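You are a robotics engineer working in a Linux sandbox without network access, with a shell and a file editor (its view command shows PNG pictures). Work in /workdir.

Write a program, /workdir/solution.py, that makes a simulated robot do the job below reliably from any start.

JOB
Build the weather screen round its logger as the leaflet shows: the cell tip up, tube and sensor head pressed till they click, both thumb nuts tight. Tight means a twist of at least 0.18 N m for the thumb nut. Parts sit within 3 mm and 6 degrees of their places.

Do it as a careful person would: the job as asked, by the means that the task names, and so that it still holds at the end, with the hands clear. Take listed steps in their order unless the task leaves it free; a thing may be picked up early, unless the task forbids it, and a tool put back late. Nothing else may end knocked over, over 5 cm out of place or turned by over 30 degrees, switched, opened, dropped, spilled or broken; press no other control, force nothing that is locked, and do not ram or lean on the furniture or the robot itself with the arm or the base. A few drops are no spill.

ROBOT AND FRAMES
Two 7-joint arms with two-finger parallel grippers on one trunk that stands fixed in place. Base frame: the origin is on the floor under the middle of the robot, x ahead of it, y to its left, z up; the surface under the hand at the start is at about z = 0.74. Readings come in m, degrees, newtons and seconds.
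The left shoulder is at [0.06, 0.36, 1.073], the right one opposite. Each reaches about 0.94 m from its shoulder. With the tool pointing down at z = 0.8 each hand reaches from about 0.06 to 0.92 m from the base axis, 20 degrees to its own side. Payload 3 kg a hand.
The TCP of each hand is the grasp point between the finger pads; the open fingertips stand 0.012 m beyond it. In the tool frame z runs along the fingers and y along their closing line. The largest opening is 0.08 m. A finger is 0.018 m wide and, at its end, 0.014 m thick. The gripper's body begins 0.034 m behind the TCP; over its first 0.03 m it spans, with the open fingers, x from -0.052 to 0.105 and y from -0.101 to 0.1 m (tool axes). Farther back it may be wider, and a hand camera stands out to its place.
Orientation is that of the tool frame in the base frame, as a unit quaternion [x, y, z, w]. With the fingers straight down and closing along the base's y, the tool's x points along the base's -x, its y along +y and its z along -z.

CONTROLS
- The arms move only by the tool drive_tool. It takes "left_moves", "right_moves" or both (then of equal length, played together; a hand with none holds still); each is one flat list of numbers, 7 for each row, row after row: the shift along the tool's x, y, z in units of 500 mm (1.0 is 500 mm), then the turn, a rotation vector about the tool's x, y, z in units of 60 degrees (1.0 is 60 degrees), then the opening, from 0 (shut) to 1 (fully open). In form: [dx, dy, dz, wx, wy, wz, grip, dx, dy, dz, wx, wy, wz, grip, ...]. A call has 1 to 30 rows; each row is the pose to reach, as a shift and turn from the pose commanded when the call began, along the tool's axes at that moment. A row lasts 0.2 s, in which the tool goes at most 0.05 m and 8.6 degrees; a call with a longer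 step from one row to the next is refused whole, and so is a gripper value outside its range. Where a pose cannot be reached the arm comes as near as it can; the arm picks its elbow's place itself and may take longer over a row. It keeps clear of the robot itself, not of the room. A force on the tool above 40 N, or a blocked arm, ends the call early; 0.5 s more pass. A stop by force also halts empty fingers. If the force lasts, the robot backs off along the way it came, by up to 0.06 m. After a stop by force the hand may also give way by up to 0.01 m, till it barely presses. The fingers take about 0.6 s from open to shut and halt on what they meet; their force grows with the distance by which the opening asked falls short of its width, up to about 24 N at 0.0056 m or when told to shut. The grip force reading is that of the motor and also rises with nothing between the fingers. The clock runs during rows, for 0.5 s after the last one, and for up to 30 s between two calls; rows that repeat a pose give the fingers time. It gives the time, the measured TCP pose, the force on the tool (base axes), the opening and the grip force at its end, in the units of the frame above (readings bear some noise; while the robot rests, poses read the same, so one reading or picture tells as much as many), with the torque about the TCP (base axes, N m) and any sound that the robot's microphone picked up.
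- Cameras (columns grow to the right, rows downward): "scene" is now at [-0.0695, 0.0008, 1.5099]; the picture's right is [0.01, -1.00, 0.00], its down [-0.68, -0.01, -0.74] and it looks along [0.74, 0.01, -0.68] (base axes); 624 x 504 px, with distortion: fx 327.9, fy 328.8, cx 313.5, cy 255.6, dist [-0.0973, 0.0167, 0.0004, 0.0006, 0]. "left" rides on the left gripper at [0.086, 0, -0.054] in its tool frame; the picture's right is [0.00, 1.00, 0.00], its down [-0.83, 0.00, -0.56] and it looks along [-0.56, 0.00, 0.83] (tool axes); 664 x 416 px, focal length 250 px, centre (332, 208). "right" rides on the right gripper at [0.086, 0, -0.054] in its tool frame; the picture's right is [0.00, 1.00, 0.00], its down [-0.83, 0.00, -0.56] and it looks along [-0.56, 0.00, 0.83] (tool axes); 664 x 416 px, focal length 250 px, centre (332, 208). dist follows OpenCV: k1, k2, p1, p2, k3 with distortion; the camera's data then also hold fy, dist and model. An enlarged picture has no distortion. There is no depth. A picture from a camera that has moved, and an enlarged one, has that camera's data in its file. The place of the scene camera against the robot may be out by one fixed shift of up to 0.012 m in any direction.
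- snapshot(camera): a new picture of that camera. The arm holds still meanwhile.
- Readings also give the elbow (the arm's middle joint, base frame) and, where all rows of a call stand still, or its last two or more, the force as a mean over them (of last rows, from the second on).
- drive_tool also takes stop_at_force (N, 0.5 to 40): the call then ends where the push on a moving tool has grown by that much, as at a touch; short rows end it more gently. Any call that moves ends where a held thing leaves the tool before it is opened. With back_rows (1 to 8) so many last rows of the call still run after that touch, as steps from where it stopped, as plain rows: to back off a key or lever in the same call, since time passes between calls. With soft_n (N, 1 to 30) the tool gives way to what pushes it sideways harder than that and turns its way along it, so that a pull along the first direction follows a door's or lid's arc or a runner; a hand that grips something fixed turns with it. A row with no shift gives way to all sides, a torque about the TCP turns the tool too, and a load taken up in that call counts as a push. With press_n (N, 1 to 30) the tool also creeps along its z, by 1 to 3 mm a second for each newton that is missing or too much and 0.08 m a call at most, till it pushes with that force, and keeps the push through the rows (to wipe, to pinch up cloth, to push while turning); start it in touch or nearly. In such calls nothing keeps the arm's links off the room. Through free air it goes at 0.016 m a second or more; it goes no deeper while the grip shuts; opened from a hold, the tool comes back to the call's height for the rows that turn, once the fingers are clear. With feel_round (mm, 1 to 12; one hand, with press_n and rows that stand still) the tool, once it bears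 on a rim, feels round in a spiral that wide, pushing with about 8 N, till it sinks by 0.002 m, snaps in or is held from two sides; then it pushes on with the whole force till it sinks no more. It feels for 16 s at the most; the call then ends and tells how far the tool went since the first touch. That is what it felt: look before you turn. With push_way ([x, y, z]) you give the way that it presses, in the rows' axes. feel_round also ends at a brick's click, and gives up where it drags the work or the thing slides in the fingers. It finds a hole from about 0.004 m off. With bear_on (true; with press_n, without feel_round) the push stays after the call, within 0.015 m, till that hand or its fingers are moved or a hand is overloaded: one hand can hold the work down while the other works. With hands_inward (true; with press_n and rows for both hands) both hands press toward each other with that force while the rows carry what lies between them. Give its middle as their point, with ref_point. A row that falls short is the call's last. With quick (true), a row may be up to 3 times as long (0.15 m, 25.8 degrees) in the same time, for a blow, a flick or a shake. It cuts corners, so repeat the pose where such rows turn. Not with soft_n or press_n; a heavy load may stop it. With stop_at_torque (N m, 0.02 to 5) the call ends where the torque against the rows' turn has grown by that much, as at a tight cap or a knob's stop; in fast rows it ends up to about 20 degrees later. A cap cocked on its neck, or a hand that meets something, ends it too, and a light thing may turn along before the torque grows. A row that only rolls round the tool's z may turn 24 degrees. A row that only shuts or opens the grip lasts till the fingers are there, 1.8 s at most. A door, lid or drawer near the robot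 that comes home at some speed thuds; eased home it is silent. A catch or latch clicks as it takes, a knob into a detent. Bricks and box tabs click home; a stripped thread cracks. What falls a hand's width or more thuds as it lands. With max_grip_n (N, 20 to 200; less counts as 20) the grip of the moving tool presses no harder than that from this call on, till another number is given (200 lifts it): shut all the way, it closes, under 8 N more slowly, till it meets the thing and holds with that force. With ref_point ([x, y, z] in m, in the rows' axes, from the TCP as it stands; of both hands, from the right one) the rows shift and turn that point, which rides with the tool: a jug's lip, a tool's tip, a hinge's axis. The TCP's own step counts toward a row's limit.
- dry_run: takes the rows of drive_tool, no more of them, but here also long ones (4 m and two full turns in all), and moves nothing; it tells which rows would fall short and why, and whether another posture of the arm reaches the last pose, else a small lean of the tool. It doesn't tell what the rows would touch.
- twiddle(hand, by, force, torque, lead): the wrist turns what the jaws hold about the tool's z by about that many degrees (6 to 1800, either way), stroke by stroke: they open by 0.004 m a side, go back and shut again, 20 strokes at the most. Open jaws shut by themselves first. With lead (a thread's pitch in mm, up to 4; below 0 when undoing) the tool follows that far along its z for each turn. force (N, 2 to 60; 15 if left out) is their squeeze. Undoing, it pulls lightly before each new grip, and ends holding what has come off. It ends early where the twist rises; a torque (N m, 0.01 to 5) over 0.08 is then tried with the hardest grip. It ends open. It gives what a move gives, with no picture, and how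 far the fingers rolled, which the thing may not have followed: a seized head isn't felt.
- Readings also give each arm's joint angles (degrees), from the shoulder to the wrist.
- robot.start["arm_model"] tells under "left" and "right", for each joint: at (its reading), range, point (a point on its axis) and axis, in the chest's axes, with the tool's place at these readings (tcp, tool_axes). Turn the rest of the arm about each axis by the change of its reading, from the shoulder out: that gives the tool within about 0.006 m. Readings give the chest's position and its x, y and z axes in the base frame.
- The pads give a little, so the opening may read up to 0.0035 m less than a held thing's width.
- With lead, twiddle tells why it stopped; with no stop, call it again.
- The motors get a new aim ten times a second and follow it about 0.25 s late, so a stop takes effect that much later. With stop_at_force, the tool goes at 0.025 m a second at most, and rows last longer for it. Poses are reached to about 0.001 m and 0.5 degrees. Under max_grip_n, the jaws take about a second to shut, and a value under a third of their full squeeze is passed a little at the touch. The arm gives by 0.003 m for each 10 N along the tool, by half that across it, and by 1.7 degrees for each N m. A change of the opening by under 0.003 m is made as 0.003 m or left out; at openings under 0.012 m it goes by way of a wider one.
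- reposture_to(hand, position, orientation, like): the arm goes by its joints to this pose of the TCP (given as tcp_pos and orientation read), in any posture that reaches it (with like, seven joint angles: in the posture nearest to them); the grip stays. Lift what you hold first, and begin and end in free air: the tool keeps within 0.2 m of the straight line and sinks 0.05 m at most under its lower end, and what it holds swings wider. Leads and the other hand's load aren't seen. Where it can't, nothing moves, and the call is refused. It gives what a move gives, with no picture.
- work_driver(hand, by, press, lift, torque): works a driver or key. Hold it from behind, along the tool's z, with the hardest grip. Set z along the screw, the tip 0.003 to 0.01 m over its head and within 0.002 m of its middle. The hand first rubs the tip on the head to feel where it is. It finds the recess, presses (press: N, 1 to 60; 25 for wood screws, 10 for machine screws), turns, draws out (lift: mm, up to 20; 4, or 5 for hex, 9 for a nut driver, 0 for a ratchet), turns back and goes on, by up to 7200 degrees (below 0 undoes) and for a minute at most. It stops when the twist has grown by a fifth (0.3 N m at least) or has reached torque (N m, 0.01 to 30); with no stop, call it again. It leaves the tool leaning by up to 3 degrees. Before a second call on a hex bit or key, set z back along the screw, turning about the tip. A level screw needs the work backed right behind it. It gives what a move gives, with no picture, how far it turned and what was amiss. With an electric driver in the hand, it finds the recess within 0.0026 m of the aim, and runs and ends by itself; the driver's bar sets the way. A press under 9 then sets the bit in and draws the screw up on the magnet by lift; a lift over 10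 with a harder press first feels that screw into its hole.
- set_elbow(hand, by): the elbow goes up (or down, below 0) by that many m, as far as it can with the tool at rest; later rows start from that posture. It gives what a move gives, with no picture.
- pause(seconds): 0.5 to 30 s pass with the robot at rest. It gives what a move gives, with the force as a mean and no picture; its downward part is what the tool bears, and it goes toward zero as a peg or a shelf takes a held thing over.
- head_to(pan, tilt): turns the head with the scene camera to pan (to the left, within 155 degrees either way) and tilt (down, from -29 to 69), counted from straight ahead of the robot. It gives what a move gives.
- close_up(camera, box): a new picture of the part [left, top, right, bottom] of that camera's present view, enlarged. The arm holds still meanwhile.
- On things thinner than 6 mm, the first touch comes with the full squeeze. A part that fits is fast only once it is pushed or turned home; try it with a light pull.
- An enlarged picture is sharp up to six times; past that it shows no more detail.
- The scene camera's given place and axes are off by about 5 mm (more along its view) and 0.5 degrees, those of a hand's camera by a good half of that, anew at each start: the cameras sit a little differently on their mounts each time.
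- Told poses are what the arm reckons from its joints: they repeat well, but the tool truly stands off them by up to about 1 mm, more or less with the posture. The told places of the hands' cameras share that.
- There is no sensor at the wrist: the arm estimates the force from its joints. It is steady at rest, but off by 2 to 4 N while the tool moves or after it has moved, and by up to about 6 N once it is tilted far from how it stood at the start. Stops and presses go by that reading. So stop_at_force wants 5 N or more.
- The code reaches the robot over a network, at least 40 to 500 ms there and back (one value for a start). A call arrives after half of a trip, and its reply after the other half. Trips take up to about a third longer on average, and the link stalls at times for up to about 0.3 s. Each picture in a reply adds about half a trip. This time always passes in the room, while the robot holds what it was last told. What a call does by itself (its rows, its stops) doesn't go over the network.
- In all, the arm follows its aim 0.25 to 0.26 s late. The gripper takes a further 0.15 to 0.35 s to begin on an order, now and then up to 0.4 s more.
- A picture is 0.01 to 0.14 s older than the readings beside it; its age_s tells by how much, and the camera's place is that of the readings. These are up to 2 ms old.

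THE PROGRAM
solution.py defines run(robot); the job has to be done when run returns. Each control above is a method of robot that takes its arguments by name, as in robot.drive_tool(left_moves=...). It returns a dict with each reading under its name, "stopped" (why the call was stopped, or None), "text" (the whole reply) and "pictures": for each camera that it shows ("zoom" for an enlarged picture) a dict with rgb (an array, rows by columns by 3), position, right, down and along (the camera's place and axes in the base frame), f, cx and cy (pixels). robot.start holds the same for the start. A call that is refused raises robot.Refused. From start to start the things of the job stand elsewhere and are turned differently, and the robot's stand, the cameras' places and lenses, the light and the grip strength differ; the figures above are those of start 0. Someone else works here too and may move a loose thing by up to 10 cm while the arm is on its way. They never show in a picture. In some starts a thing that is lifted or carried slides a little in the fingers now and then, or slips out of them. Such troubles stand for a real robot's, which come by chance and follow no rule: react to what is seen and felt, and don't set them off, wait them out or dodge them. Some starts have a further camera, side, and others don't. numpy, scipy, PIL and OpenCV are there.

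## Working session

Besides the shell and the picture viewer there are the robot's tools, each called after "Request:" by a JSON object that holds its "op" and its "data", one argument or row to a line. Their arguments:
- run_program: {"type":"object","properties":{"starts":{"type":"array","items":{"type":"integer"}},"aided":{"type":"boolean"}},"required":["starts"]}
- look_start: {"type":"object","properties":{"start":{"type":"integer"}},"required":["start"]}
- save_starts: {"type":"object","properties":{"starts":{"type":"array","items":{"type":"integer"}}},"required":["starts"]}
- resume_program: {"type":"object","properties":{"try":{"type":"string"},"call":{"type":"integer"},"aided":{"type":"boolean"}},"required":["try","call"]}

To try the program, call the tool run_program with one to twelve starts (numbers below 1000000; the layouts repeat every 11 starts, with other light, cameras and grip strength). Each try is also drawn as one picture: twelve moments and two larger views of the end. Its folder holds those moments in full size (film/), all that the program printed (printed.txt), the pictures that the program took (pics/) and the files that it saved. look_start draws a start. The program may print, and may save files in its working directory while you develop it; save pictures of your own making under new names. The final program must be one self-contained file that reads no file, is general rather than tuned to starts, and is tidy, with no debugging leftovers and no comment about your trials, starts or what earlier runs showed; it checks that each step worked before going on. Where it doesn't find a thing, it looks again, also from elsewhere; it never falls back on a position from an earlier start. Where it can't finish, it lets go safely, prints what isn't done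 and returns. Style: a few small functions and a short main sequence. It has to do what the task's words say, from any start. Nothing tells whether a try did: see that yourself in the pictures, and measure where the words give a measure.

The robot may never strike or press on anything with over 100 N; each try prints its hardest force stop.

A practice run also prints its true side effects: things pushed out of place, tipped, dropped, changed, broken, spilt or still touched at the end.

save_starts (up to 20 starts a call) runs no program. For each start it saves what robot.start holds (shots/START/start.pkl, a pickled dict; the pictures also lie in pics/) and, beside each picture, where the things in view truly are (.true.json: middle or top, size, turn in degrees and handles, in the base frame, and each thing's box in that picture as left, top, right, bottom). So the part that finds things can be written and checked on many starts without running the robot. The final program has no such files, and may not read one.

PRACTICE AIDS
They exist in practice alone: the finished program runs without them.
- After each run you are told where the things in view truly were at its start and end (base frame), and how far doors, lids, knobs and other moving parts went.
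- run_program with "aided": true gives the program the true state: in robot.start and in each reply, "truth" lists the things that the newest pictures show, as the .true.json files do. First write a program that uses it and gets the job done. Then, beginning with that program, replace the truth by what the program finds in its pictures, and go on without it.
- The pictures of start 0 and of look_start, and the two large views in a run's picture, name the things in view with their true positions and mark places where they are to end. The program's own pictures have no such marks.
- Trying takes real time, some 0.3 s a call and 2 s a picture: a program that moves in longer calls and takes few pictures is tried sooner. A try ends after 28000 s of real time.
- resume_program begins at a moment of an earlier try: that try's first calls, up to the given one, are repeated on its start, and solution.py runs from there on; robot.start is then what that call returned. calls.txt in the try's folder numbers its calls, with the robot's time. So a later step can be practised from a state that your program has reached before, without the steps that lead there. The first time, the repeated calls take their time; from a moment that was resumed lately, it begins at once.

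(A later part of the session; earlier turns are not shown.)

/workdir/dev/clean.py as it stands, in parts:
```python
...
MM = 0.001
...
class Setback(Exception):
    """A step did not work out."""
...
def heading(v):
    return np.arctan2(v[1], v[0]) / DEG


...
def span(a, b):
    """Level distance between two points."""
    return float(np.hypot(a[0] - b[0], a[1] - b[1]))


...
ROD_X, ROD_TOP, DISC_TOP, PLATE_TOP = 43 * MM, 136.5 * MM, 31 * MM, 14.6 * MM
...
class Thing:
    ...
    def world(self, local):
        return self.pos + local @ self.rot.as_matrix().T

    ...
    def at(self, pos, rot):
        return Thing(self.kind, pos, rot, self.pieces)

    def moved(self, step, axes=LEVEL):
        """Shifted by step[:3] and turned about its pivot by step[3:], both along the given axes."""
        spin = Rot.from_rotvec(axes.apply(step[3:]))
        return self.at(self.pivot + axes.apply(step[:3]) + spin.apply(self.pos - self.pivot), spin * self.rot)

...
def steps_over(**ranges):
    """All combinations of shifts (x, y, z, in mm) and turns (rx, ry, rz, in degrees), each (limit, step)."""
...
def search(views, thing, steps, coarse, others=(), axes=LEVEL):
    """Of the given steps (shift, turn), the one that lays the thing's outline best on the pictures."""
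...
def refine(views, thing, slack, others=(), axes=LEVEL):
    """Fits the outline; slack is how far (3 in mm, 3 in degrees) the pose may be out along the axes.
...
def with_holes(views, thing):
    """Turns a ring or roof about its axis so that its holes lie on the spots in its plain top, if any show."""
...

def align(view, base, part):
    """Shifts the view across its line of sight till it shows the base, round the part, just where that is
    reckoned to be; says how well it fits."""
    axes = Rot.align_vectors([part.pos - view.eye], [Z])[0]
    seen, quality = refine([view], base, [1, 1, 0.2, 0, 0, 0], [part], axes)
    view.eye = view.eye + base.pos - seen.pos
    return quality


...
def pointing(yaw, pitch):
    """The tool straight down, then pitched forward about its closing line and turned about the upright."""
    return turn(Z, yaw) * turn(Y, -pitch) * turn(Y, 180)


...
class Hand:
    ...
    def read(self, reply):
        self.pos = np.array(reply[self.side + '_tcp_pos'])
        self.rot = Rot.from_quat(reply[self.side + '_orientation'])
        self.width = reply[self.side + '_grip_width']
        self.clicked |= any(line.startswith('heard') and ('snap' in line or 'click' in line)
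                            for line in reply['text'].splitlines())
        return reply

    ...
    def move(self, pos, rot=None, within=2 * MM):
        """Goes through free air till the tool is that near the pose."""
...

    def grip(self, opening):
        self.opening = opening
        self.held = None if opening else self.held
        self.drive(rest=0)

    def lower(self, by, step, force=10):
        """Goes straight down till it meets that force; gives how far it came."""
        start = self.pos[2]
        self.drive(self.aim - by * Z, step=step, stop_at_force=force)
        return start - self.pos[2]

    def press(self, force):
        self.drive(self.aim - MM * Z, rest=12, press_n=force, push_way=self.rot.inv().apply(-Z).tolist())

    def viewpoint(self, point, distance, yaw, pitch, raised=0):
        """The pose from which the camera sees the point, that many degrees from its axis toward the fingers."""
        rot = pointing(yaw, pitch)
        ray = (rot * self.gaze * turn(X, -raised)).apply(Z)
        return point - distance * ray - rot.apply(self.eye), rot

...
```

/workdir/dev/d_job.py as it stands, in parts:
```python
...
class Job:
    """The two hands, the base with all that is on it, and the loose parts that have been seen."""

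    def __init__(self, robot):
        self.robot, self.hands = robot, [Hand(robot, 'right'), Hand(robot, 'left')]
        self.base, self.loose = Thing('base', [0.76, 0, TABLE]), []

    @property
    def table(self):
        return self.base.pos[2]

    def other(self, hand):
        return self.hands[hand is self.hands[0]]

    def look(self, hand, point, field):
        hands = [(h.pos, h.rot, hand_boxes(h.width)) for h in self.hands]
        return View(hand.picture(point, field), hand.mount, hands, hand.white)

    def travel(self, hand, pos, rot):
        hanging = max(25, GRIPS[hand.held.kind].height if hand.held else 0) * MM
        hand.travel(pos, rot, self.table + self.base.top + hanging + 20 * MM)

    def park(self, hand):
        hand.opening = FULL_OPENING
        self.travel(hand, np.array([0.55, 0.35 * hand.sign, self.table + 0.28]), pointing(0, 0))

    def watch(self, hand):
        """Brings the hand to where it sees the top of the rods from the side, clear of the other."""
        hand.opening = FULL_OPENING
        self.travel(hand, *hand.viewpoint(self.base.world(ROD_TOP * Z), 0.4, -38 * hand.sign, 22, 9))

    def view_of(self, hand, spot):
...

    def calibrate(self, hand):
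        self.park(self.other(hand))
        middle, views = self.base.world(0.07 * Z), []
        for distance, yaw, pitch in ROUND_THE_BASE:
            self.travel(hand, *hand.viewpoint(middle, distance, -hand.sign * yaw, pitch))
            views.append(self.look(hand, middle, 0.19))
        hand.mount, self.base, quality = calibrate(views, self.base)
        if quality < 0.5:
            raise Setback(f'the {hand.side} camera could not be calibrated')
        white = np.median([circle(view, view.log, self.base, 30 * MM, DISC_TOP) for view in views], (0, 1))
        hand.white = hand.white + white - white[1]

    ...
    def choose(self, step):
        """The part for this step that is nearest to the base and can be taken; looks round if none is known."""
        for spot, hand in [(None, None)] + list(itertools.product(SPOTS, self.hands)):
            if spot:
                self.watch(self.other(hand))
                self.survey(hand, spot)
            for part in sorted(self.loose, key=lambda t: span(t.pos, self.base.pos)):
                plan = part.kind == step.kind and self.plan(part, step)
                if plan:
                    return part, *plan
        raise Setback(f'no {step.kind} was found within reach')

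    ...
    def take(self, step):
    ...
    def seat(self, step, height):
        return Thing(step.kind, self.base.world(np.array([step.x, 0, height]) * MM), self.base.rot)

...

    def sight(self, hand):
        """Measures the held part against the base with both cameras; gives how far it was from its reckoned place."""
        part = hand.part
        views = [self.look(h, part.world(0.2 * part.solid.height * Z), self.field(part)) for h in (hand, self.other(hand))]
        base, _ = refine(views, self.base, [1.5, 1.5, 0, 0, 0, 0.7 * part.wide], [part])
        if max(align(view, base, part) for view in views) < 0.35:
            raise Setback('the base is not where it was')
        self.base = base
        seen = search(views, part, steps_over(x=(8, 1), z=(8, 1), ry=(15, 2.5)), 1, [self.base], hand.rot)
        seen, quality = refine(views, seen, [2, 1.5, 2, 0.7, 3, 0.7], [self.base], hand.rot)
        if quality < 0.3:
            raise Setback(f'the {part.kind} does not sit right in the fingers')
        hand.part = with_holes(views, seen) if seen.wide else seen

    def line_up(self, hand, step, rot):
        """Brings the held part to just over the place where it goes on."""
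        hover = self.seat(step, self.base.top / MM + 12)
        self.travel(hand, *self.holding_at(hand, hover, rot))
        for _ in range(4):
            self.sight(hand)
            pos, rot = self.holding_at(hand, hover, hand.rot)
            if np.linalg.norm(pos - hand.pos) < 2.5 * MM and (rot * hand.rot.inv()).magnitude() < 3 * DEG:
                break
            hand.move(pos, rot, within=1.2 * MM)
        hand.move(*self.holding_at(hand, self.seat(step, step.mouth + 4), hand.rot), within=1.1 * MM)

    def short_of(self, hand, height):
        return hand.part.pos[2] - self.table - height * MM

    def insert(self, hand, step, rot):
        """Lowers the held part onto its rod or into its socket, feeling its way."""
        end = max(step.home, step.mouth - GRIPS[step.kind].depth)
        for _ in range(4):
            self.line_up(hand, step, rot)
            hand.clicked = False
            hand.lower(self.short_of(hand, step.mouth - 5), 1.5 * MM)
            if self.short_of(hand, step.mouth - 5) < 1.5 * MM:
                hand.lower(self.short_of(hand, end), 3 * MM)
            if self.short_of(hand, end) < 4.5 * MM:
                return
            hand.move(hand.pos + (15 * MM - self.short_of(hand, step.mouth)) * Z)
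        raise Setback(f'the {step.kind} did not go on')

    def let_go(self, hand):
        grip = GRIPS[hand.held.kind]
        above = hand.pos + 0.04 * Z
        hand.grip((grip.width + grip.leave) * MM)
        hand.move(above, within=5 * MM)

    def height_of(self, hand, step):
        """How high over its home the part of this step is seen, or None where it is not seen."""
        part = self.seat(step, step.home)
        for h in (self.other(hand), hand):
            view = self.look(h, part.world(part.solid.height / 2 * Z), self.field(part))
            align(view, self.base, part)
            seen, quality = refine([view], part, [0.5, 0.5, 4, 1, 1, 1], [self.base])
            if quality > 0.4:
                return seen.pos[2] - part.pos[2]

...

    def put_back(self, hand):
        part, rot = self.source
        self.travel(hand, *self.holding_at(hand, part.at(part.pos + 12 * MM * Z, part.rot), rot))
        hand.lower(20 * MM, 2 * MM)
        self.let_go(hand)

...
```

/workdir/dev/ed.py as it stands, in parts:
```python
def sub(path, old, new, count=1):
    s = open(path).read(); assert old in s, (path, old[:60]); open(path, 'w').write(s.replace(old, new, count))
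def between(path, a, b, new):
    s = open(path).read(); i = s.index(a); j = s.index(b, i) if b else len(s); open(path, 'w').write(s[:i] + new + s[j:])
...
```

```bash
cd /workdir && cat dev/x_debug.py dev/ed.py dev/brief.py dev/mkresume.py dev/r1.py dev/load.py dev/show.py
```

```text
# ======== dev-only logging
import pickle as _pk, time as _tm, traceback as _tb, sys as _sys, os as _os
_LOG = []; _VIEWS = []; _FITS = []; _T = [0.0]
np.set_printoptions(precision=1, suppress=True, linewidth=200)
def _say(*a):
    _LOG.append(f'{_T[0]:6.1f} ' + ' '.join(str(x) for x in a))
def _desc(t):
    return f'{t.kind} {t.pos * 1000} tilt {t.axis[:2] / DEG} yaw {t.yaw:.1f}'
def _wrap(owner, name, after=None, before=None):
    f = owner[name] if isinstance(owner, dict) else getattr(owner, name)
    def g(*a, **k):
        if before: before(*a, **k)
        r = f(*a, **k)
        if after: after(r, *a, **k)
        return r
    owner.__setitem__(name, g) if isinstance(owner, dict) else setattr(owner, name, g)
_N = [0]
def _read(r, hand, reply):
    _T[0] = reply['t']
    extra = [l[:150] for l in reply['text'].split('\n') if l.startswith(('heard', 'stopped', 'fingers rolled', 'felt'))]
    if reply['stopped'] or extra: _say('   #%d' % _N[0], hand.side, hand.pos * 1000, 'w %.1f' % (hand.width * 1000), 'F', reply[hand.side + '_ft_force'], extra or reply['stopped'][:150])
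_wrap(Hand, 'read', _read)
def _look(v, job, hand, point, field):
    v.no = len(_VIEWS); pic = dict(v.picture); pic['rgb'] = cv2.imencode('.png', pic['rgb'])[1]
    _VIEWS.append(dict(side=hand.side, picture=pic, mount=hand.mount.copy(), hands=v.hands, white=hand.white, call=_N[0]))
_wrap(Job, 'look', _look)
def _pack(t):
    names = {id(s): n for n, s in SOLIDS.items()}
    return (t.kind, t.pos.copy(), t.rot.as_quat(), [(names.get(id(s), 'rod'), at) for s, at in t.pieces])
def _refine(r, views, thing, slack, others=(), axes=None):
    f = _sys._getframe(2); names = []
    while f: names.append(f.f_code.co_name); f = f.f_back
    if 'parts_in' in names or 'calibrate' in names: return
    why = [n for n in names if n not in ('g', 'run', '<listcomp>')][0]
    _FITS.append(dict(why=why, views=[(v.no, v.eye.copy(), v.axes.copy()) for v in views], thing=_pack(r[0]), start=_pack(thing), others=[_pack(o) for o in others], q=r[1]))
    _say(f'  fit{len(_FITS) - 1} v{[v.no for v in views]} {why} q={r[1]:.2f}', _desc(r[0]))
_wrap(globals(), 'refine', _refine)
_wrap(Job, 'calibrate', lambda r, job, hand: _say('calibrated', hand.side, hand.mount * 1000, _desc(job.base), hand.white * 100))
_wrap(Job, 'survey', lambda r, job, hand, spot: _say('survey', hand.side, spot, ' '.join(f'{t.kind}({t.pos[0]*1000:.0f},{t.pos[1]*1000:.0f},{t.pos[2]*1000:.0f})' for t in job.loose)))
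def _yp(rot): return '(%.0f,%.0f)' % (heading(-rot.apply(X)), np.arcsin(-rot.apply(X)[2]) / DEG)
_wrap(Job, 'plan', lambda r, job, part, step: _say(' plan', _desc(part), r and (r[0].side, _yp(r[1]), _yp(r[2]))))
def _state(job, step):
    _say('STEP', LEAFLET.index(step), step, 'call', _N[0])
    _STATES[_N[0]] = dict(step=LEAFLET.index(step), base=_pack(job.base), loose=[_pack(t) for t in job.loose], hands=[(h.mount, h.white, h.eye, h.gaze, h.opening) for h in job.hands])
_STATES = {}
_wrap(Job, 'fit', before=_state)
_wrap(Job, 'tighten', before=_state)
_B = [None]
_wrap(Job, 'sight', lambda r, job, hand: _say('  sight: shift', (hand.part.pos - _B[0].pos) * 1000, 'in base', job.base.local(hand.part.pos) * 1000, 'dyaw %.1f' % half_turn(hand.part.yaw - job.base.yaw), 'w %.1f' % (hand.width * 1000)), lambda job, hand: _B.__setitem__(0, hand.part))
_wrap(Hand, 'lower', lambda r, hand, by, *a, **k: _say(f'  lower {by * 1000:.1f} -> {r * 1000:.1f}'))
_wrap(Job, 'height_of', lambda r, *a: _say('  height', r if r is None else round(r * 1000, 1)))
_M = []
def _drive(r, hand, pos=None, rot=None, **k):
    if pos is not None and 'stop_at_force' not in k and 'press_n' not in k:
        _M.append((_N[0], (hand.pos - pos) * 1000, 0 * Z if rot is None else (hand.rot * rot.inv()).as_rotvec() / DEG))
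_wrap(Hand, 'drive', _drive)
_wrap(Hand, 'move', lambda r, hand, *a, **k: len(_M) > 2 and _say('  slowmove', hand.side, hand.pos * 1000, [f'#{n} {p} {w}' for n, p, w in _M]), lambda *a, **k: _M.clear())
Setback.__init__ = lambda self, *a: _say('SETBACK', *a, 'call', _N[0])
class _Counting:
    def __init__(self, robot): self._r = robot
    def __getattr__(self, name):
        f = getattr(self._r, name)
        if name in ('start', 'Refused'): return f
        def g(**k):
            _N[0] += 1
            return f(**k)
        return g
_run = run
def run(robot):
    t0 = _tm.process_time()
    try:
        _run(_Counting(robot))
    except Exception:
        _say(_tb.format_exc()); print(_tb.format_exc()[-500:])
    finally:
        open('log.txt', 'w').write('\n'.join(_LOG))
        _pk.dump(dict(views=_VIEWS, fits=_FITS, states=_STATES), open('log.pkl', 'wb'))
        print('cpu %.0f' % (_tm.process_time() - t0), [l[7:] for l in _LOG if 'SETBACK' in l][:12])
def sub(path, old, new, count=1):
    s = open(path).read(); assert old in s, (path, old[:60]); open(path, 'w').write(s.replace(old, new, count))
def between(path, a, b, new):
    s = open(path).read(); i = s.index(a); j = s.index(b, i) if b else len(s); open(path, 'w').write(s[:i] + new + s[j:])
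A, B, C, D, XD = (f'/workdir/dev/{n}.py' for n in ('a_parts', 'b_seeing', 'c_hands', 'd_job', 'x_debug'))
import sys, re, glob
for d in sorted(sum((glob.glob(f'/workdir/runs/{a}*') for a in sys.argv[1:]), [])):
    print('==', d.split('/')[-1]); text = open(d + '/log.txt').read()
    out = []
    for k, chunk in enumerate(re.split(r'(?m)^(?=.*STEP )', text)):
        L = chunk.split('\n')
        if k == 0:
            out += [l for l in L if 'SETBACK' in l or 'Error' in l]; continue
        head = re.search(r"STEP (\d+) Step\(kind='(\w+)'.*call (\d+)", L[0])
        ev = []
        for l in L[1:]:
            m = re.search(r'sight: shift \[(.*?)\] in base \[(.*?)\] dyaw (\S+) w (\S+)', l)
            if m:
                s = [float(x) for x in m.group(1).split()]
                ev.append('s' + ('(%.0f,%.0f,%.0f)' % tuple(s) if max(map(abs, s)) > 2.4 else '') + ('y' + m.group(3) if head.group(2) in ('ring', 'roof') and abs(float(m.group(3))) > 1.5 else ''))
            m = re.search(r'(fit\d+) .* (sight|standing|height_of|lying|tighten|locate) q=(\S+) (\w+)', l)
            if m and float(m.group(3)) < 0.5 and (m.group(2), m.group(4)) != ('sight', 'base'): ev.append(f'{m.group(1)}:{m.group(2)[:3]}q{m.group(3)}')
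            m = re.search(r'lower (\S+) -> (\S+)', l)
            if m and float(m.group(1)) - float(m.group(2)) > 1.6: ev.append(f'L{m.group(1)}>{m.group(2)}')
            m = re.search(r'height (\S+)$', l)
            if m and (m.group(1) == 'None' or abs(float(m.group(1))) > 0.8): ev.append('h' + m.group(1))
            if ' plan ' in l: ev.append('p' if 'None' not in l else 'pNone')
            if 'slowmove' in l: ev.append('slow')
            if 'survey' in l: ev.append('survey')
            if 'heard' in l: ev.append(re.search(r'heard: (\w+)', l).group(1))
            if 'SETBACK' in l or 'Error' in l: ev.append('\n     ' + l[7:])
            m = re.search(r'rolled: (\S+?)\'', l)
            if m: ev.append('%.0f' % float(m.group(1)) + ('T' if 'torque' in l else ''))
        if ev not in (['p', 's'], ['p', 's', 's']): out.append(f'{head.group(1)} {head.group(2)} #{head.group(3)}: ' + ' '.join(ev))
    print(' | '.join(out))
# mkresume.py RUN CALL [extra.py] : builds solution.py that goes on from the STEP that began at that call
import pickle, sys, glob, os, base64
log = pickle.load(open(glob.glob(f'/workdir/runs/{sys.argv[1]}*')[0] + '/log.pkl', 'rb'))
call = int(sys.argv[2]); key = max(k for k in log['states'] if k <= call); st = log['states'][key]
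st['hands'] = [(m, w, e, g.as_quat(), o) for m, w, e, g, o in st['hands']]
def plain(x):
    if hasattr(x, 'tolist'): return x.tolist()
    if isinstance(x, (list, tuple)): return [plain(y) for y in x]
    if isinstance(x, dict): return {k: plain(v) for k, v in x.items()}
    return x
open('/workdir/dev/_resume.py', 'w').write(f'''
_ST = {plain(st)!r}
_N[0] = {call}
def _unpack(t): return Thing(t[0], t[1], Rot.from_quat(t[2]), [(SOLIDS.get(n, ROD), np.array(at)) for n, at in t[3]])
def _job(robot):
    robot.start['pictures'] = {{s: robot.snapshot(camera=s)['pictures'][s] for s in ('left', 'right')}}
    job = Job(robot); job.base = _unpack(_ST['base']); job.loose = [_unpack(t) for t in _ST['loose']]
    for h, (m, w, e, g, o) in zip(job.hands, _ST['hands']):
        h.mount, h.white, h.eye, h.gaze = np.array(m), np.array(w), np.array(e), Rot.from_quat(g)
        h.opening = h.width if robot.start[h.side + '_grasp_force'] < 5 else 0
    return job, _ST['step']
''' + (open(sys.argv[3]).read() if len(sys.argv) > 3 else ''))
os.system('sh /workdir/dev/build.sh dev/_resume.py'); print('state of call', key, 'step', st['step'])
def _run(robot):
    job, k = _job(robot)
    h = job.hands[0]
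    show = lambda r: print(h.pos * 1000, r['right_ft_force'], r['stopped'] and r['stopped'][:90])
    for k in range(7):
        show(h.drive(h.aim - 1.5 * MM * Z, rest=2))
    h.held = Thing('spacer', [0, 0, 0])
    job.let_go(h)
    print(job.height_of(h, LEAFLET[0]))
for f in ('a_parts', 'b_seeing', 'c_hands', 'd_job'): exec(compile(open(f'/workdir/dev/{f}.py').read(), f, 'exec'))
import pickle, json, glob, time, sys, os
np.set_printoptions(precision=1, suppress=True, linewidth=200)
def overlay(view, things, others=(), sc=1, boxes=False):
    im = cv2.resize(view.picture['rgb'][..., ::-1], None, fx=sc, fy=sc, interpolation=cv2.INTER_CUBIC).copy()
    if boxes:
        for pos, rot, bs in view.hands:
            for b in bs:
                c = pos + rot.apply(np.array(list(itertools.product(*b.T))))
                if ((c - view.eye) @ view.axes[:, 2]).min() > 0.01:
                    cv2.polylines(im, [cv2.convexHull((view.project(c) * sc).astype(np.int32))], True, (255, 128, 0), 1)
    for k, t in enumerate(things):
        local, n = outline(view, t, list(others) + [o for o in things if o is not t])
        for u, v in view.project(t.world(local)):
            cv2.circle(im, (int(((u + .5) * sc - .5) * 16), int(((v + .5) * sc - .5) * 16)), 14, (0, 160, 0) if t.kind == 'base' else (0, 0, 255), -1, cv2.LINE_AA, 4)
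    return cv2.rotate(im, cv2.ROTATE_180)
def label(im, text):
    cv2.rectangle(im, (0, 0), (len(text) * 9, 16), (0, 0, 0), -1); cv2.putText(im, text, (2, 12), 0, 0.45, (0, 255, 255), 1); return im
def sheet(ims, out, cols=3, sc=1):
    H, W = int(416 * sc), int(664 * sc)
    ims = [cv2.resize(i, (W, H), interpolation=cv2.INTER_AREA) for i in ims]
    while len(ims) % cols: ims.append(ims[0] * 0)
    cv2.imwrite(out, np.vstack([np.hstack(ims[i:i + cols]) for i in range(0, len(ims), cols)]))
def unpack(t):
    return Thing(t[0], t[1], Rot.from_quat(t[2]), [(SOLIDS.get(n, ROD), at) for n, at in t[3]])
_cache = {}
def load(run):
    if run not in _cache: _cache[run] = pickle.load(open(glob.glob(f'/workdir/runs/{run}*')[0] + '/log.pkl', 'rb'))
    return _cache[run]
def view_no(run, no, eye=None, axes=None):
    e = load(run)['views'][no]; pic = dict(e['picture']); pic['rgb'] = cv2.imdecode(pic['rgb'], 1)
    v = View(pic, e['mount'], e['hands'], e['white']); v.no = no
    if eye is not None: v.eye, v.axes = eye, axes
    return v
def fit_no(run, k):
    f = load(run)['fits'][k]
    return [view_no(run, *v) for v in f['views']], unpack(f['thing']), [unpack(o) for o in f['others']], f
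exec(open('/workdir/dev/load.py').read())
# show.py run cols scale fitK.. | vK..
run_, cols, sc = sys.argv[1], int(sys.argv[2]), float(sys.argv[3]); ims = []
for a in sys.argv[4:]:
    if a[0] == 'v': ims.append(label(overlay(view_no(run_, int(a[1:])), []), a)); continue
    views, t, others, f = fit_no(run_, int(a))
    for v in views: ims.append(label(overlay(v, [t] + [o for o in others if o.kind == 'base' and f['why'] != 'standing'], others), f"{a} v{v.no} {f['why']} {t.kind} q={f['q']:.2f}"))
sheet(ims, '/workdir/tmp/a.png', cols, sc)
```

```bash
cd /workdir && ls runs && python dev/brief.py 016 | cut -c1-1500 && cat dev/t9.py && grep -rh "reposture" runs/*/printed.txt runs/*/calls.txt | head -5
```

```text
002_start0
003_start0
004_start0
005_start0
006_start0
007_start0
008_start0
009_start0
010_start0
011_start1
011_start10
011_start2
011_start3
011_start4
011_start5
011_start6
011_start7
011_start8
011_start9
012_start11
012_start14
012_start17
012_start18
012_start20
013_start22
013_start25
014_start22
015_start22
015_start25
015_start28
016_start33
016_start34
016_start35
016_start37
016_start38
016_start40
016_start41
016_start42
017_start41
018_start41
019_start42
== 016_start33
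0 spacer #41: p fit10:sigq0.35 s(-4,-1,3) fit14:sigq0.43 s L9.3>3.5 fit18:sigq0.47 s(-3,0,1) fit22:sigq0.41 s L9.5>2.7 fit26:sigq0.41 s(3,-0,-1) s(-4,0,1) s(8,0,-0) s | 2 ring #106: p fit52:sigq0.44 s | 3 spacer #126: p s fit63:sigq0.41 s fit67:sigq0.38 s(-3,0,2) s(3,-0,-1) L9.3>6.3 s | 4 spacer #163: p fit82:sigq0.33 s(-3,1,1) s fit90:sigq0.40 s s L34.3>1.9 s s | 6 spacer #222: p s L35.7>13.8 s L9.1>6.1 s | 9 spacer #296: p s s s | 10 spacer #322: p fit160:sigq0.49 s | 11 ring #341: p 
     SETBACK the left hand did not get where it was sent (None) call 355 L20.0>12.1 fit164:locq0.41 survey survey survey survey | 11 ring #379: p 
     SETBACK the left hand did not get where it was sent (None) call 391 L20.0>11.5 fit166:locq0.33 
     SETBACK the base is not where it was call 403
== 016_start34
0 spacer #41: p s h-1.0 | 11 ring #264: p sy1.7 L28.5>13.6 s(3,2,0)y2.1 s | 12 tube #294: p s(3,-0,1) snap | 14 head #334: p s snap | 17 roof #392: p sy-2.3 | 18 nut #447: fit164:locq0.36 
     SETBACK the base is not where it was call 450 fit165:locq0.38 
     SETBACK the base is not where it was call 456 fit166:locq0.42 survey survey survey survey | 18 nut #474: fit167:locq0.39 
     SETBACK the base is not where it was call 476
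== 016_start35
2 ring #80: p s h-1.0 | 7 spacer #179: p fit61:sigq0.40 s(-4,-0,2) s(3,0,0) s L35.4>3.1 s L35.2>2.8 s L34.8>2.8 s s | 12 tube #309: p s(2,-1,1) snap | 14 head #353: p s snap | 15 spacer #373: p s s L27.1>9.5 s L8.7>5.6 s L28.5>10.7 s L28.3>9.7 
     SETBACK the spacer did not go on call 410 thud 
     SETBACK the spacer slipped out of the fingers call 412 fit162:locq0.45 survey survey survey survey | 18 nut #530: fit206:locq0.41 480 480 480 480 281T | 19 nut #553: fit212:locq0.33 
     SETBACK the base is not where it was call 556 fit213:locq0.33 
     SETBACK the base is not where it was call 562 fit214:locq0.34 
     SETBACK the base is not where it was call 568
== 016_start37
2 ring #80: p sy-1.6 | 8 ring #205: p thud 
     SETBACK the ring slipped out of the fingers call 215 survey survey survey survey | 11 ring #291: p 
     SETBACK the left hand did not get where it was sent (None) call 305 L20.0>12.1 survey survey survey survey | 11 ring #329: p 
     SETBACK the left hand did not get where it was sent (None) call 341 L20.0>11.4 survey survey survey survey | 11 ring #365: p 
     SETBACK the left hand did not get where it was sent (None) call 377
== 016_start38
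2 ring #82: p s(2,-0,1) s | 4 spacer #128: p s(2,-1,0) | 5 ring #147: p thud 
     SETBACK the ring slipped out of the fingers call 157 survey survey survey survey | 6 spacer #193: p fit66:sigq0.42 s(3,-2,-1) s s | 7 spacer #219: p s(3,-0,-2) s | 8 ring #241: p 
     SETBACK the left hand did not get where it was sent (None) call 255 L20.0>11.9 survey survey survey survey | 8 ring #279: p 
     SETBACK the left hand did not get where it was sent (None) call 291 L20.0>8.1 survey survey survey survey | 8 ring #315: p 
     SETBACK the left hand did not get where it was sent (None) call 327
== 016_start40
1 spacer #60: p s L34.5>11.4 s s s | 3 spacer #113: p s L8.5>2.7 s L9.1>3.9 s L8.6>4.2 s L9.0>4.7 
     SETBACK the spacer did not go on call 152 L20.0>12.7 survey survey survey survey | 6 spacer #238: p s L9.1>5.1 s L35.2>30.8 | 8 ring #285: p fit102:staq0.49 s | 11 ring #345: p 
     SETBACK the left hand did not get where it was sent (None) call 360 L20.0>11.8 fit124:locq0.44 survey survey survey survey | 11 ring #384: p 
     SETBACK the left hand did not get where it was sent (None) call 396 L20.0>11.6 survey survey survey survey | 11 ring #422: p 
     SETBACK the left hand did not get where it was sent (None) call 434
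== 016_start41
0 spacer #40: p fit12:sigq0.43 s fit16:sigq0.48 s L34.6>1.9 s L35.1>1.9 s L35.2>1.1 s s | 1 spacer #87: p s fit43:sigq0.39 s(-3,0,0) s(4,-0,-0) fit51:sigq0.49 s | 8 ring #236: p slow 
     SETBACK the left hand did not get where it was sent (None) call 255 L20.0>12.1 survey survey survey survey | 8 ring #279: p slow 
     SETBACK the left hand did not get where it was sent (None) call 295 L20.0>12.5 survey survey survey survey | 8 ring #319: p slow 
     SETBACK the left hand did not get where it was sent (None) call 335
== 016_start42
0 spacer #41: p s L34.9>12.4 s | 2 ring #88: p fit26:staq0.03 survey p thud 
     SETBACK the ring slipped out of the fingers call 104 survey survey survey survey | 2 ring #122: p s(1,-0,-3)y-1.6 fit37:sigq0.49 s | 9 spacer #268: p fit94:sigq0.48 s s s | 12 tube #333: p s(3,-0,1) s snap h-0.9 | 13 cell #358: p s s L8.3>5.8 | 14 head #379: p s snap | 15 spacer #399: p s s s s L8.8>5.7 s | 16 spacer #432: p s s L27.1>25.1 | 18 nut #473: p 
     SETBACK the nut slipped out of the fingers call 480 survey survey survey survey | 18 nut #538: fit209:locq0.49 480 480 480 480 280T | 19 nut #559: fit215:locq0.40 480 480 480 480 242T
exec(open('/workdir/dev/load.py').read())
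from collections import defaultdict
for run_ in sys.argv[1:]:
    log = load(run_); fits = log['fits']; base0 = unpack(list(log['states'].values())[0]['base'])
    rows = defaultdict(list)
    for k, f in enumerate(fits):
        if f['why'] != 'sight' or f['thing'][0] == 'base': continue
        views = [view_no(run_, v[0]) for v in f['views']]
        base = unpack(f['others'][0]).at(base0.pos, base0.rot); old = unpack(f['thing'])
        hpos, hrot, _ = [h for h in views[0].hands if np.linalg.norm(h[0] - old.pos) < 0.15][0]
        if old.kind == 'spacer': old = Thing('spacer', hpos + hrot.apply(np.array([4.6, 0, 17.4]) * MM), hrot * turn(Y, 180 + 15))
        s = search(views[:1], old, steps_over(x=(8, 1), z=(8, 1), ry=(15, 2.5)), 1, [base], hrot)
        s, q = refine(views[:1], s, [2, 1.5, 2, 0.7, 3, 0.7], [base], hrot)
        e0 = [v.eye.copy() for v in views]
        qa = [align(v, base, s) for v in views]
        s2, q2 = refine(views, s.at(s.pos + views[0].eye - e0[0], s.rot), [1, 1, 1, 0, 0, 0], [base])
        rows[old.kind].append(np.r_[k, q * 100, q2 * 100, np.array(qa) * 100, hrot.inv().apply(s.pos - hpos) * 1000, hrot.inv().apply(s.axis)[:2] / DEG, (s2.pos - s.pos) * 1000, hrot.inv().apply(s.pos - unpack(f['thing']).pos)[0] * 1000])
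    print(run_)
    for kind, r in rows.items():
        r = np.array(r); print(f'  {kind:6} n={len(r):2} minq', r[:, 1:5].min(0), 'inhand', r[:, 5:10].mean(0), '+-', r[:, 5:10].std(0), 'corr', r[:, 10:13].mean(0), '+-', r[:, 10:13].std(0), 'dx', r[:, 13].mean().round(1), 'worst', int(r[r[:, 1].argmin(), 0]))
39 80.1 s reposture_to
45 91.5 s reposture_to
51 102.8 s reposture_to
```

View /workdir/start0/pics/000_scene.png

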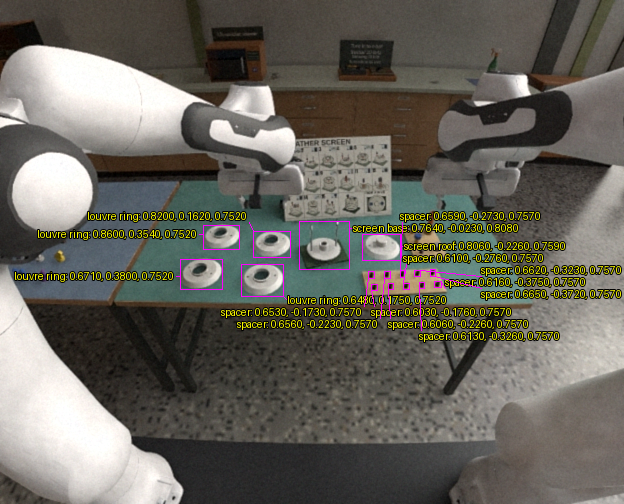

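```bash
cd /workdir && cat runs/017_start41/printed.txt | head -30; echo; cat runs/018_start41/printed.txt | head -40; echo; cat runs/019_start42/printed.txt | head; grep -n "fit16[4-7]" runs/016_start34/log.txt; grep -n "locate" runs/016_start35/log.txt
```

```text
{'left_tcp_pos': [0.7394, -0.0213, 0.9282], 'left_joint angles': [163.7, -85.7, -90.1, 75.8, -93.3, 77.9, 30.2], 'left_elbow': [0.386, 0.3688, 1.097], 'right_tcp_pos': [0.5338, -0.1893, 1.0271], 'right_joint angles': [36.1, -12.3, -17.1, 146.1, 8.8, 25.2, -26.8], 'right_elbow': [0.0818, -0.374, 1.399], "left joints allow a turn about the tool's z of": [240.0, -80.0]}
left hand would fall short: row 1 (row 1: joint 1 at its end (1 is at the shoulder); short by 0.04 m and 0.0 degrees; another posture of the arm reaches the last pose)
t: 342.3
left_tcp_pos: [0.7394, -0.0213, 0.9282]
left_orientation: [0.257, 0.958, -0.033, 0.126]
left_ft_force: [-0.2, 1.0, -0.8]
left_ft_torque: [0.12, -0.01, 0.03]
left_grip_width: 0.0552
left_grasp_force: 35.7
left_joint angles: [163.7, -85.7, -90.1, 75.8, -93.3, 77.9, 30.2]
left_elbow: [0.386, 0.3688, 1.097]
left hand out of reach, approached as far as the arm can: row 1 (row 1: joint 1 at its end (1 is at the shoulder); short by 0.03 m and 0.0 degrees)
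right_tcp_pos: [0.5337, -0.1893, 1.0271]
right_orientation: [-0.321, 0.928, 0.063, 0.18]
right_ft_force: [-0.7, -1.1, -0.4]
right_ft_torque: [0.01, -0.17, -0.14]
right_grip_width: 0.0796
right_grasp_force: 0.0
right_joint angles: [36.1, -12.3, -17.1, 146.1, 8.8, 25.2, -26.8]
right_elbow: [0.0818, -0.374, 1.399]
left joints allow a turn about the tool's z of: [240.0, -80.0]
chest position: [-0.0, -0.0002, 1.0729]
chest axes: [[1.0, 0.0
cpu 0 []


none [[-1, 29, 1, 121, 16, 20, -44], [30, 45, -1, 75, 2, 48, 0], [23, -8, 2, 142, 13, 25, -24]]
none [[12, 43, -5, 95, 15, 32, -33], [33, 45, -6, 76, 5, 47, -2], [31, -8, -6, 142, 10, 25, -22]]
none [[18, 70, -9, 46, 15, 54, -22], [38, 46, -12, 76, 11, 48, -5], [37, -9, -13, 143, 8, 25, -21]]
elbow [[18, 30, -17, 120, 35, 24, -58], [43, 47, -20, 75, 19, 49, -8], (1.1, [36, 45, -9, 75, 9, 48, -3]), [33, -8, -9, 142, 9, 25, -21]]
elbow [[17, 44, -10, 95, 21, 32, -37], [39, 46, -14, 75, 13, 48, -6], (0.9, [39, 46, -14, 75, 13, 48, -6]), [39, -9, -15, 143, 7, 24, -20]]
elbow [[20, 71, -15, 45, 21, 55, -24], [43, 46, -19, 76, 18, 48, -8], (1.1, [35, 45, -8, 76, 7, 47, -3]), [31, -8, -6, 143, 10, 24, -22]]
repost [[13, 30, -12, 120, 30, 23, -54], [39, 46, -14, 75, 13, 48, -5], [41, -9, -17, 143, 7, 24, -20], (2.2, [-6, -9, 30, 142, 22, 26, -31], array([ 0.4, -0.4,  0.1]))]
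repost [[-5, 44, 14, 96, -9, 31, -19], [19, 46, 14, 76, -13, 48, 7], [1, -9, 24, 142, 20, 26, -29], (1.0, [-5, -9, 30, 142, 21, 26, -30], array([ 0.1, -0.3,  0.3]))]
repost [[6, 71, 16, 46, -13, 54, -13], [18, 46, 16, 76, -15, 48, 8], [-2, -9, 27, 142, 20, 26, -30], (0.9, [-7, -9, 31, 142, 22, 26, -31], array([0.4, 0.1, 0.2]))]
cpu 0 []

[763.2  16.6 877.8] [-0.6, -0.7, 4.1] None
[763.1  16.6 877.7] [-1.1, -1.1, 5.5] None
[763.1  16.5 877.6] [-1.3, -1.3, 6.3] None
[763.4  16.7 871.2] [-1.0, -0.2, 0.2] None
[763.4  16.5 870.5] [0.8, 0.2, 1.1] None
[763.3  16.5 869. ] [0.3, 0.1, 0.3] None
[763.4  16.4 867.9] [-0.2, -0.5, 0.4] None
0.00010691810148277803
cpu 0 []
321: 749.6   fit164 v[103, 104] locate q=0.36 base [779.7  -7.  740.5] tilt [0. 0.] yaw -92.7
323: 757.1   fit165 v[105, 106] locate q=0.38 base [779.3  -6.9 740.5] tilt [0. 0.] yaw -93.3
325: 764.6   fit166 v[107, 108] locate q=0.42 base [779.5  -7.5 740.5] tilt [0. 0.] yaw -94.4
331: 793.4   fit167 v[113, 114] locate q=0.39 base [779.3  -7.3 740.5] tilt [0. 0.] yaw -94.1
313: 568.7   fit162 v[100, 101] locate q=0.45 base [743.9 -22.2 740.7] tilt [0. 0.] yaw -97.6
399: 728.2   fit206 v[130, 131] locate q=0.41 base [743.7 -22.6 740.7] tilt [0. 0.] yaw -97.2
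411: 907.7   fit212 v[137, 138] locate q=0.33 base [744.2 -22.1 740.7] tilt [0. 0.] yaw -97.2
413: 913.5   fit213 v[139, 140] locate q=0.33 base [744.2 -22.  740.7] tilt [0. 0.] yaw -97.2
415: 919.2   fit214 v[141, 142] locate q=0.34 base [744.2 -22.  740.7] tilt [0. 0.] yaw -97.2
```

```bash
cd /workdir && python dev/show.py 016_start35 2 1 212 206 && echo ok
```

```text
ok
```

View /workdir/tmp/a.png

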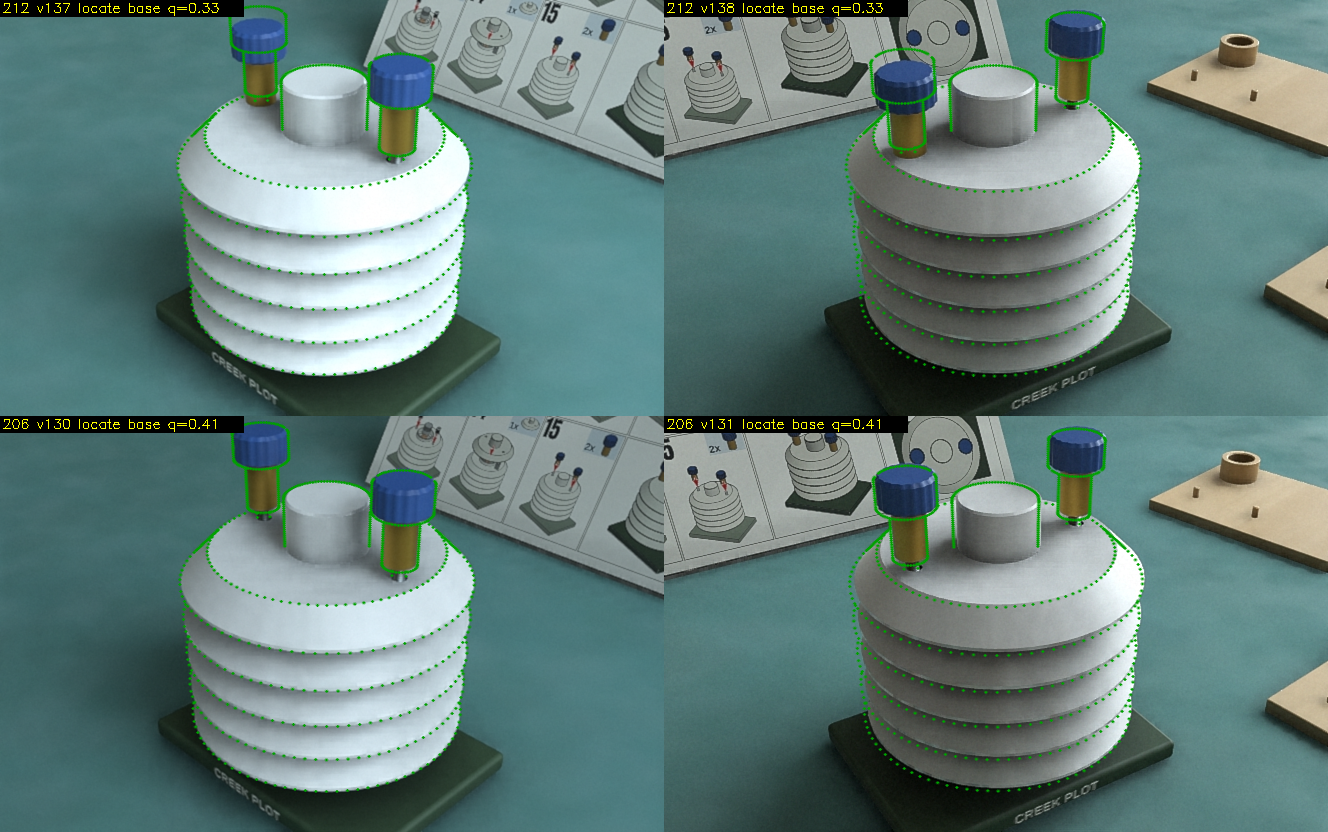

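```bash
cd /workdir && ls runs/018_start41 runs/016_start42 | head -40; grep -n "reposture" -r runs/018_start41 --include=* -l; grep -n "like" dev/*.py | head; tail -30 runs/016_start42/printed.txt | cut -c1-400
```

```text
runs/016_start42:
calls.txt
film
film.png
log.pkl
log.txt
pics
printed.txt
solution.py

runs/018_start41:
calls.txt
film
film.png
log.pkl
log.txt
pics
printed.txt
solution.py
runs/018_start41/calls.txt
runs/018_start41/solution.py
dev/e9.py:20:                L.read(robot.reposture_to(hand='left', position=L.pos.tolist(), orientation=L.rot.as_quat().tolist(), like=[0, 0, 0, 120, 0, 60, 0])); L.aim = L.pos
The weather screen is built.
cpu 56 ['SETBACK the ring slipped out of the fingers call 104', 'SETBACK the nut slipped out of the fingers call 480']
```

```bash
cd /workdir && cat > /tmp/e.py <<'EOF'
exec(open('/workdir/dev/ed.py').read())
sub(C, """        self.width = reply[self.side + '_grip_width']
""", """        self.width, self.joints = reply[self.side + '_grip_width'], reply[self.side + '_joint angles']
""")
sub(C, """    def grip(self, opening):
""", '''    @property
    def wound(self):
        """Whether the shoulder has wound itself up, its first joint against its third."""
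        return abs(self.joints[2]) > 45

    def unwind(self):
        like = [self.joints[0] + self.joints[2], self.joints[1], 0, *self.joints[3:]]
        self.read(self.robot.reposture_to(hand=self.side, position=self.pos.tolist(),
                                          orientation=self.rot.as_quat().tolist(), like=like))
        self.aim = self.pos

    def grip(self, opening):
''')
sub(D, """        self.travel(hand, *hand.viewpoint(self.base.world(ROD_TOP * Z), 0.4, -38 * hand.sign, 22, 9))
""", """        self.travel(hand, *hand.viewpoint(self.base.world(ROD_TOP * Z), 0.4, -46 * hand.sign, 22, 9))
        if hand.wound:
            hand.unwind()
""")
sub(D, """            self.watch(self.other(hand))
            hand.opening = (grip.width + grip.take) * MM
""", """            for h in self.hands:
                if h is not hand or h.wound:
                    self.watch(h)
            hand.opening = (grip.width + grip.take) * MM
""")
between(D, "    def sight(self, hand):", "    def line_up(", '''    def sight(self, hand):
        """Measures the part in the fingers, and then with both cameras where it is against the base."""
        part = hand.part
        views = [self.look(h, part.world(0.2 * part.solid.height * Z), self.field(part)) for h in (hand, self.other(hand))]
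        part = search(views[:1], part, steps_over(x=(8, 1), z=(8, 1), ry=(20, 2.5)), 1, [self.base], hand.rot)
        part, quality = refine(views[:1], part, [2, 1.5, 2, 0.7, 3, 0.7], [self.base], hand.rot)
        if quality < 0.35:
            raise Setback(f'the {part.kind} does not sit right in the fingers')
        offset = part.pos - views[0].eye
        if max(align(view, self.base, [part]) for view in views) < 0.35:
            raise Setback('the base is not where it was')
        part, _ = refine(views, part.at(views[0].eye + offset, part.rot), [1, 1, 1, 0, 0, 0], [self.base])
        hand.part = with_holes(views, part) if part.wide else part

''')
between(B, "def align(", "def calibrate(", '''def align(view, base, others=()):
    """Shifts the view across its line of sight till it shows the base just where that is reckoned to be;
    says how well it fits."""
    seen, quality = refine([view], base, [1, 1, 0.2, 0, 0, 0], others, Rot.from_matrix(view.axes))
    view.eye = view.eye + base.pos - seen.pos
    return quality


''')
sub(D, "            align(view, self.base, part)\n", "            align(view, self.base, [part])\n")
sub(D, "                hand.lower(self.short_of(hand, end), 3 * MM)\n", "                hand.lower(self.short_of(hand, end), 3 * MM, force=17)\n")
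between(D, "    def height_of(", "    def put_back(", '''    def height_of(self, step):
        """How high over its home the part of this step is seen; infinite where it is not seen."""
        part = self.seat(step, step.home)
        for hand in sorted(self.hands, key=lambda h: -span(h.pos, part.pos)):
            view = self.look(hand, part.world(part.solid.height / 2 * Z), self.field(part))
            align(view, self.base, [part])
            seen, quality = refine([view], part, [0.5, 0.5, 4, 1, 1, 1], [self.base])
            if quality > 0.4:
                return seen.pos[2] - part.pos[2]
        return np.inf

    def is_home(self, step):
        return abs(self.height_of(step)) < 2 * MM

    def fit(self, step):
        hand, rot = self.take(step)
        self.insert(hand, step, rot)
        for force in (22, 30) * (step.kind in ('tube', 'head')):
            if not hand.clicked:
                hand.press(force)
        self.let_go(hand)

    def locate(self):
        """Measures the base anew with both cameras, in case it has been pushed or moved."""
        for hand in self.hands:
            self.watch(hand)
        base = self.base
        for field, limit, step in (0.2, 16, 1), (0.4, 120, 4), (0.2, 6, 1):
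            views = [self.look(hand, base.world(0.08 * Z), field) for hand in self.hands]
            base = search(views, base, steps_over(x=(limit, step), y=(limit, step), rz=(30 * (limit < 9), 2)), step)
            base, _ = refine(views, base, [3, 3, 0, 0, 0, 3])
            if step == 1 and min(align(view, base) for view in views) > 0.35:
                self.base = base
                return
        raise Setback('the base is not where it was')

    def tighten(self, step):
        self.locate()
        nut = self.seat(step, NUT_LOOSE)
        hand = min(self.hands, key=lambda h: span(h.shoulder, nut.pos))
        rot = pointing(heading(nut.pos - hand.shoulder), 0)
        hand.opening = 40 * MM
        self.travel(hand, nut.world(60 * MM * Z), rot)
        nut = search([self.look(hand, nut.pivot, self.field(nut))], nut, steps_over(x=(3, 1), y=(3, 1), z=(0, 1)), 1, [self.base])
        for _ in range(9):
            nut, quality = refine([self.look(hand, nut.pivot, self.field(nut))], nut, [3, 3, 2, 0, 0, 0], [self.base])
            hand.move(nut.world(38 * MM * Z), rot, within=1.1 * MM)
            reply = hand.read(self.robot.twiddle(hand=hand.side, by=480, lead=1.0, torque=0.26, force=15))
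            hand.opening, hand.aim = hand.width, hand.pos
            if 'torque' in (reply['stopped'] or ''):
                hand.move(hand.pos + 0.04 * Z)
                return
            nut.pos[2] -= 1.3 * MM
        raise Setback('the nut did not get tight')

''')
EOF
python /tmp/e.py && sed -n '/def put_back/,$p' dev/d_job.py
```

```text
    def put_back(self, hand):
        part, rot = self.source
        self.travel(hand, *self.holding_at(hand, part.at(part.pos + 12 * MM * Z, part.rot), rot))
        hand.lower(20 * MM, 2 * MM)
        self.let_go(hand)

    def recover(self):
        for hand in self.hands:
            if hand.held:
                self.put_back(hand)
            hand.move(hand.pos + 0.04 * Z)
        self.locate()
        for hand, spot in itertools.product(self.hands, SPOTS[:2]):
            self.survey(hand, spot)
            self.watch(hand)

    def persist(self, action, step):
        for attempt in range(3):
            try:
                if attempt:
                    self.recover()
                return action(step)
            except Setback as setback:
                last = setback
        raise last


def run(robot):
    job = Job(robot)
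    try:
        job.find_base()
        for hand in job.hands:
            job.calibrate(hand)
            for spot in SPOTS[:2]:
                job.survey(hand, spot)
        for step in LEAFLET:
            job.persist(job.fit, step)
        for step in LEAFLET[-2:]:
            job.persist(job.tighten, step)
        for hand in job.hands:
            job.park(hand)
        print('The weather screen is built.')
    except Setback as setback:
        print('Not done:', setback)
```

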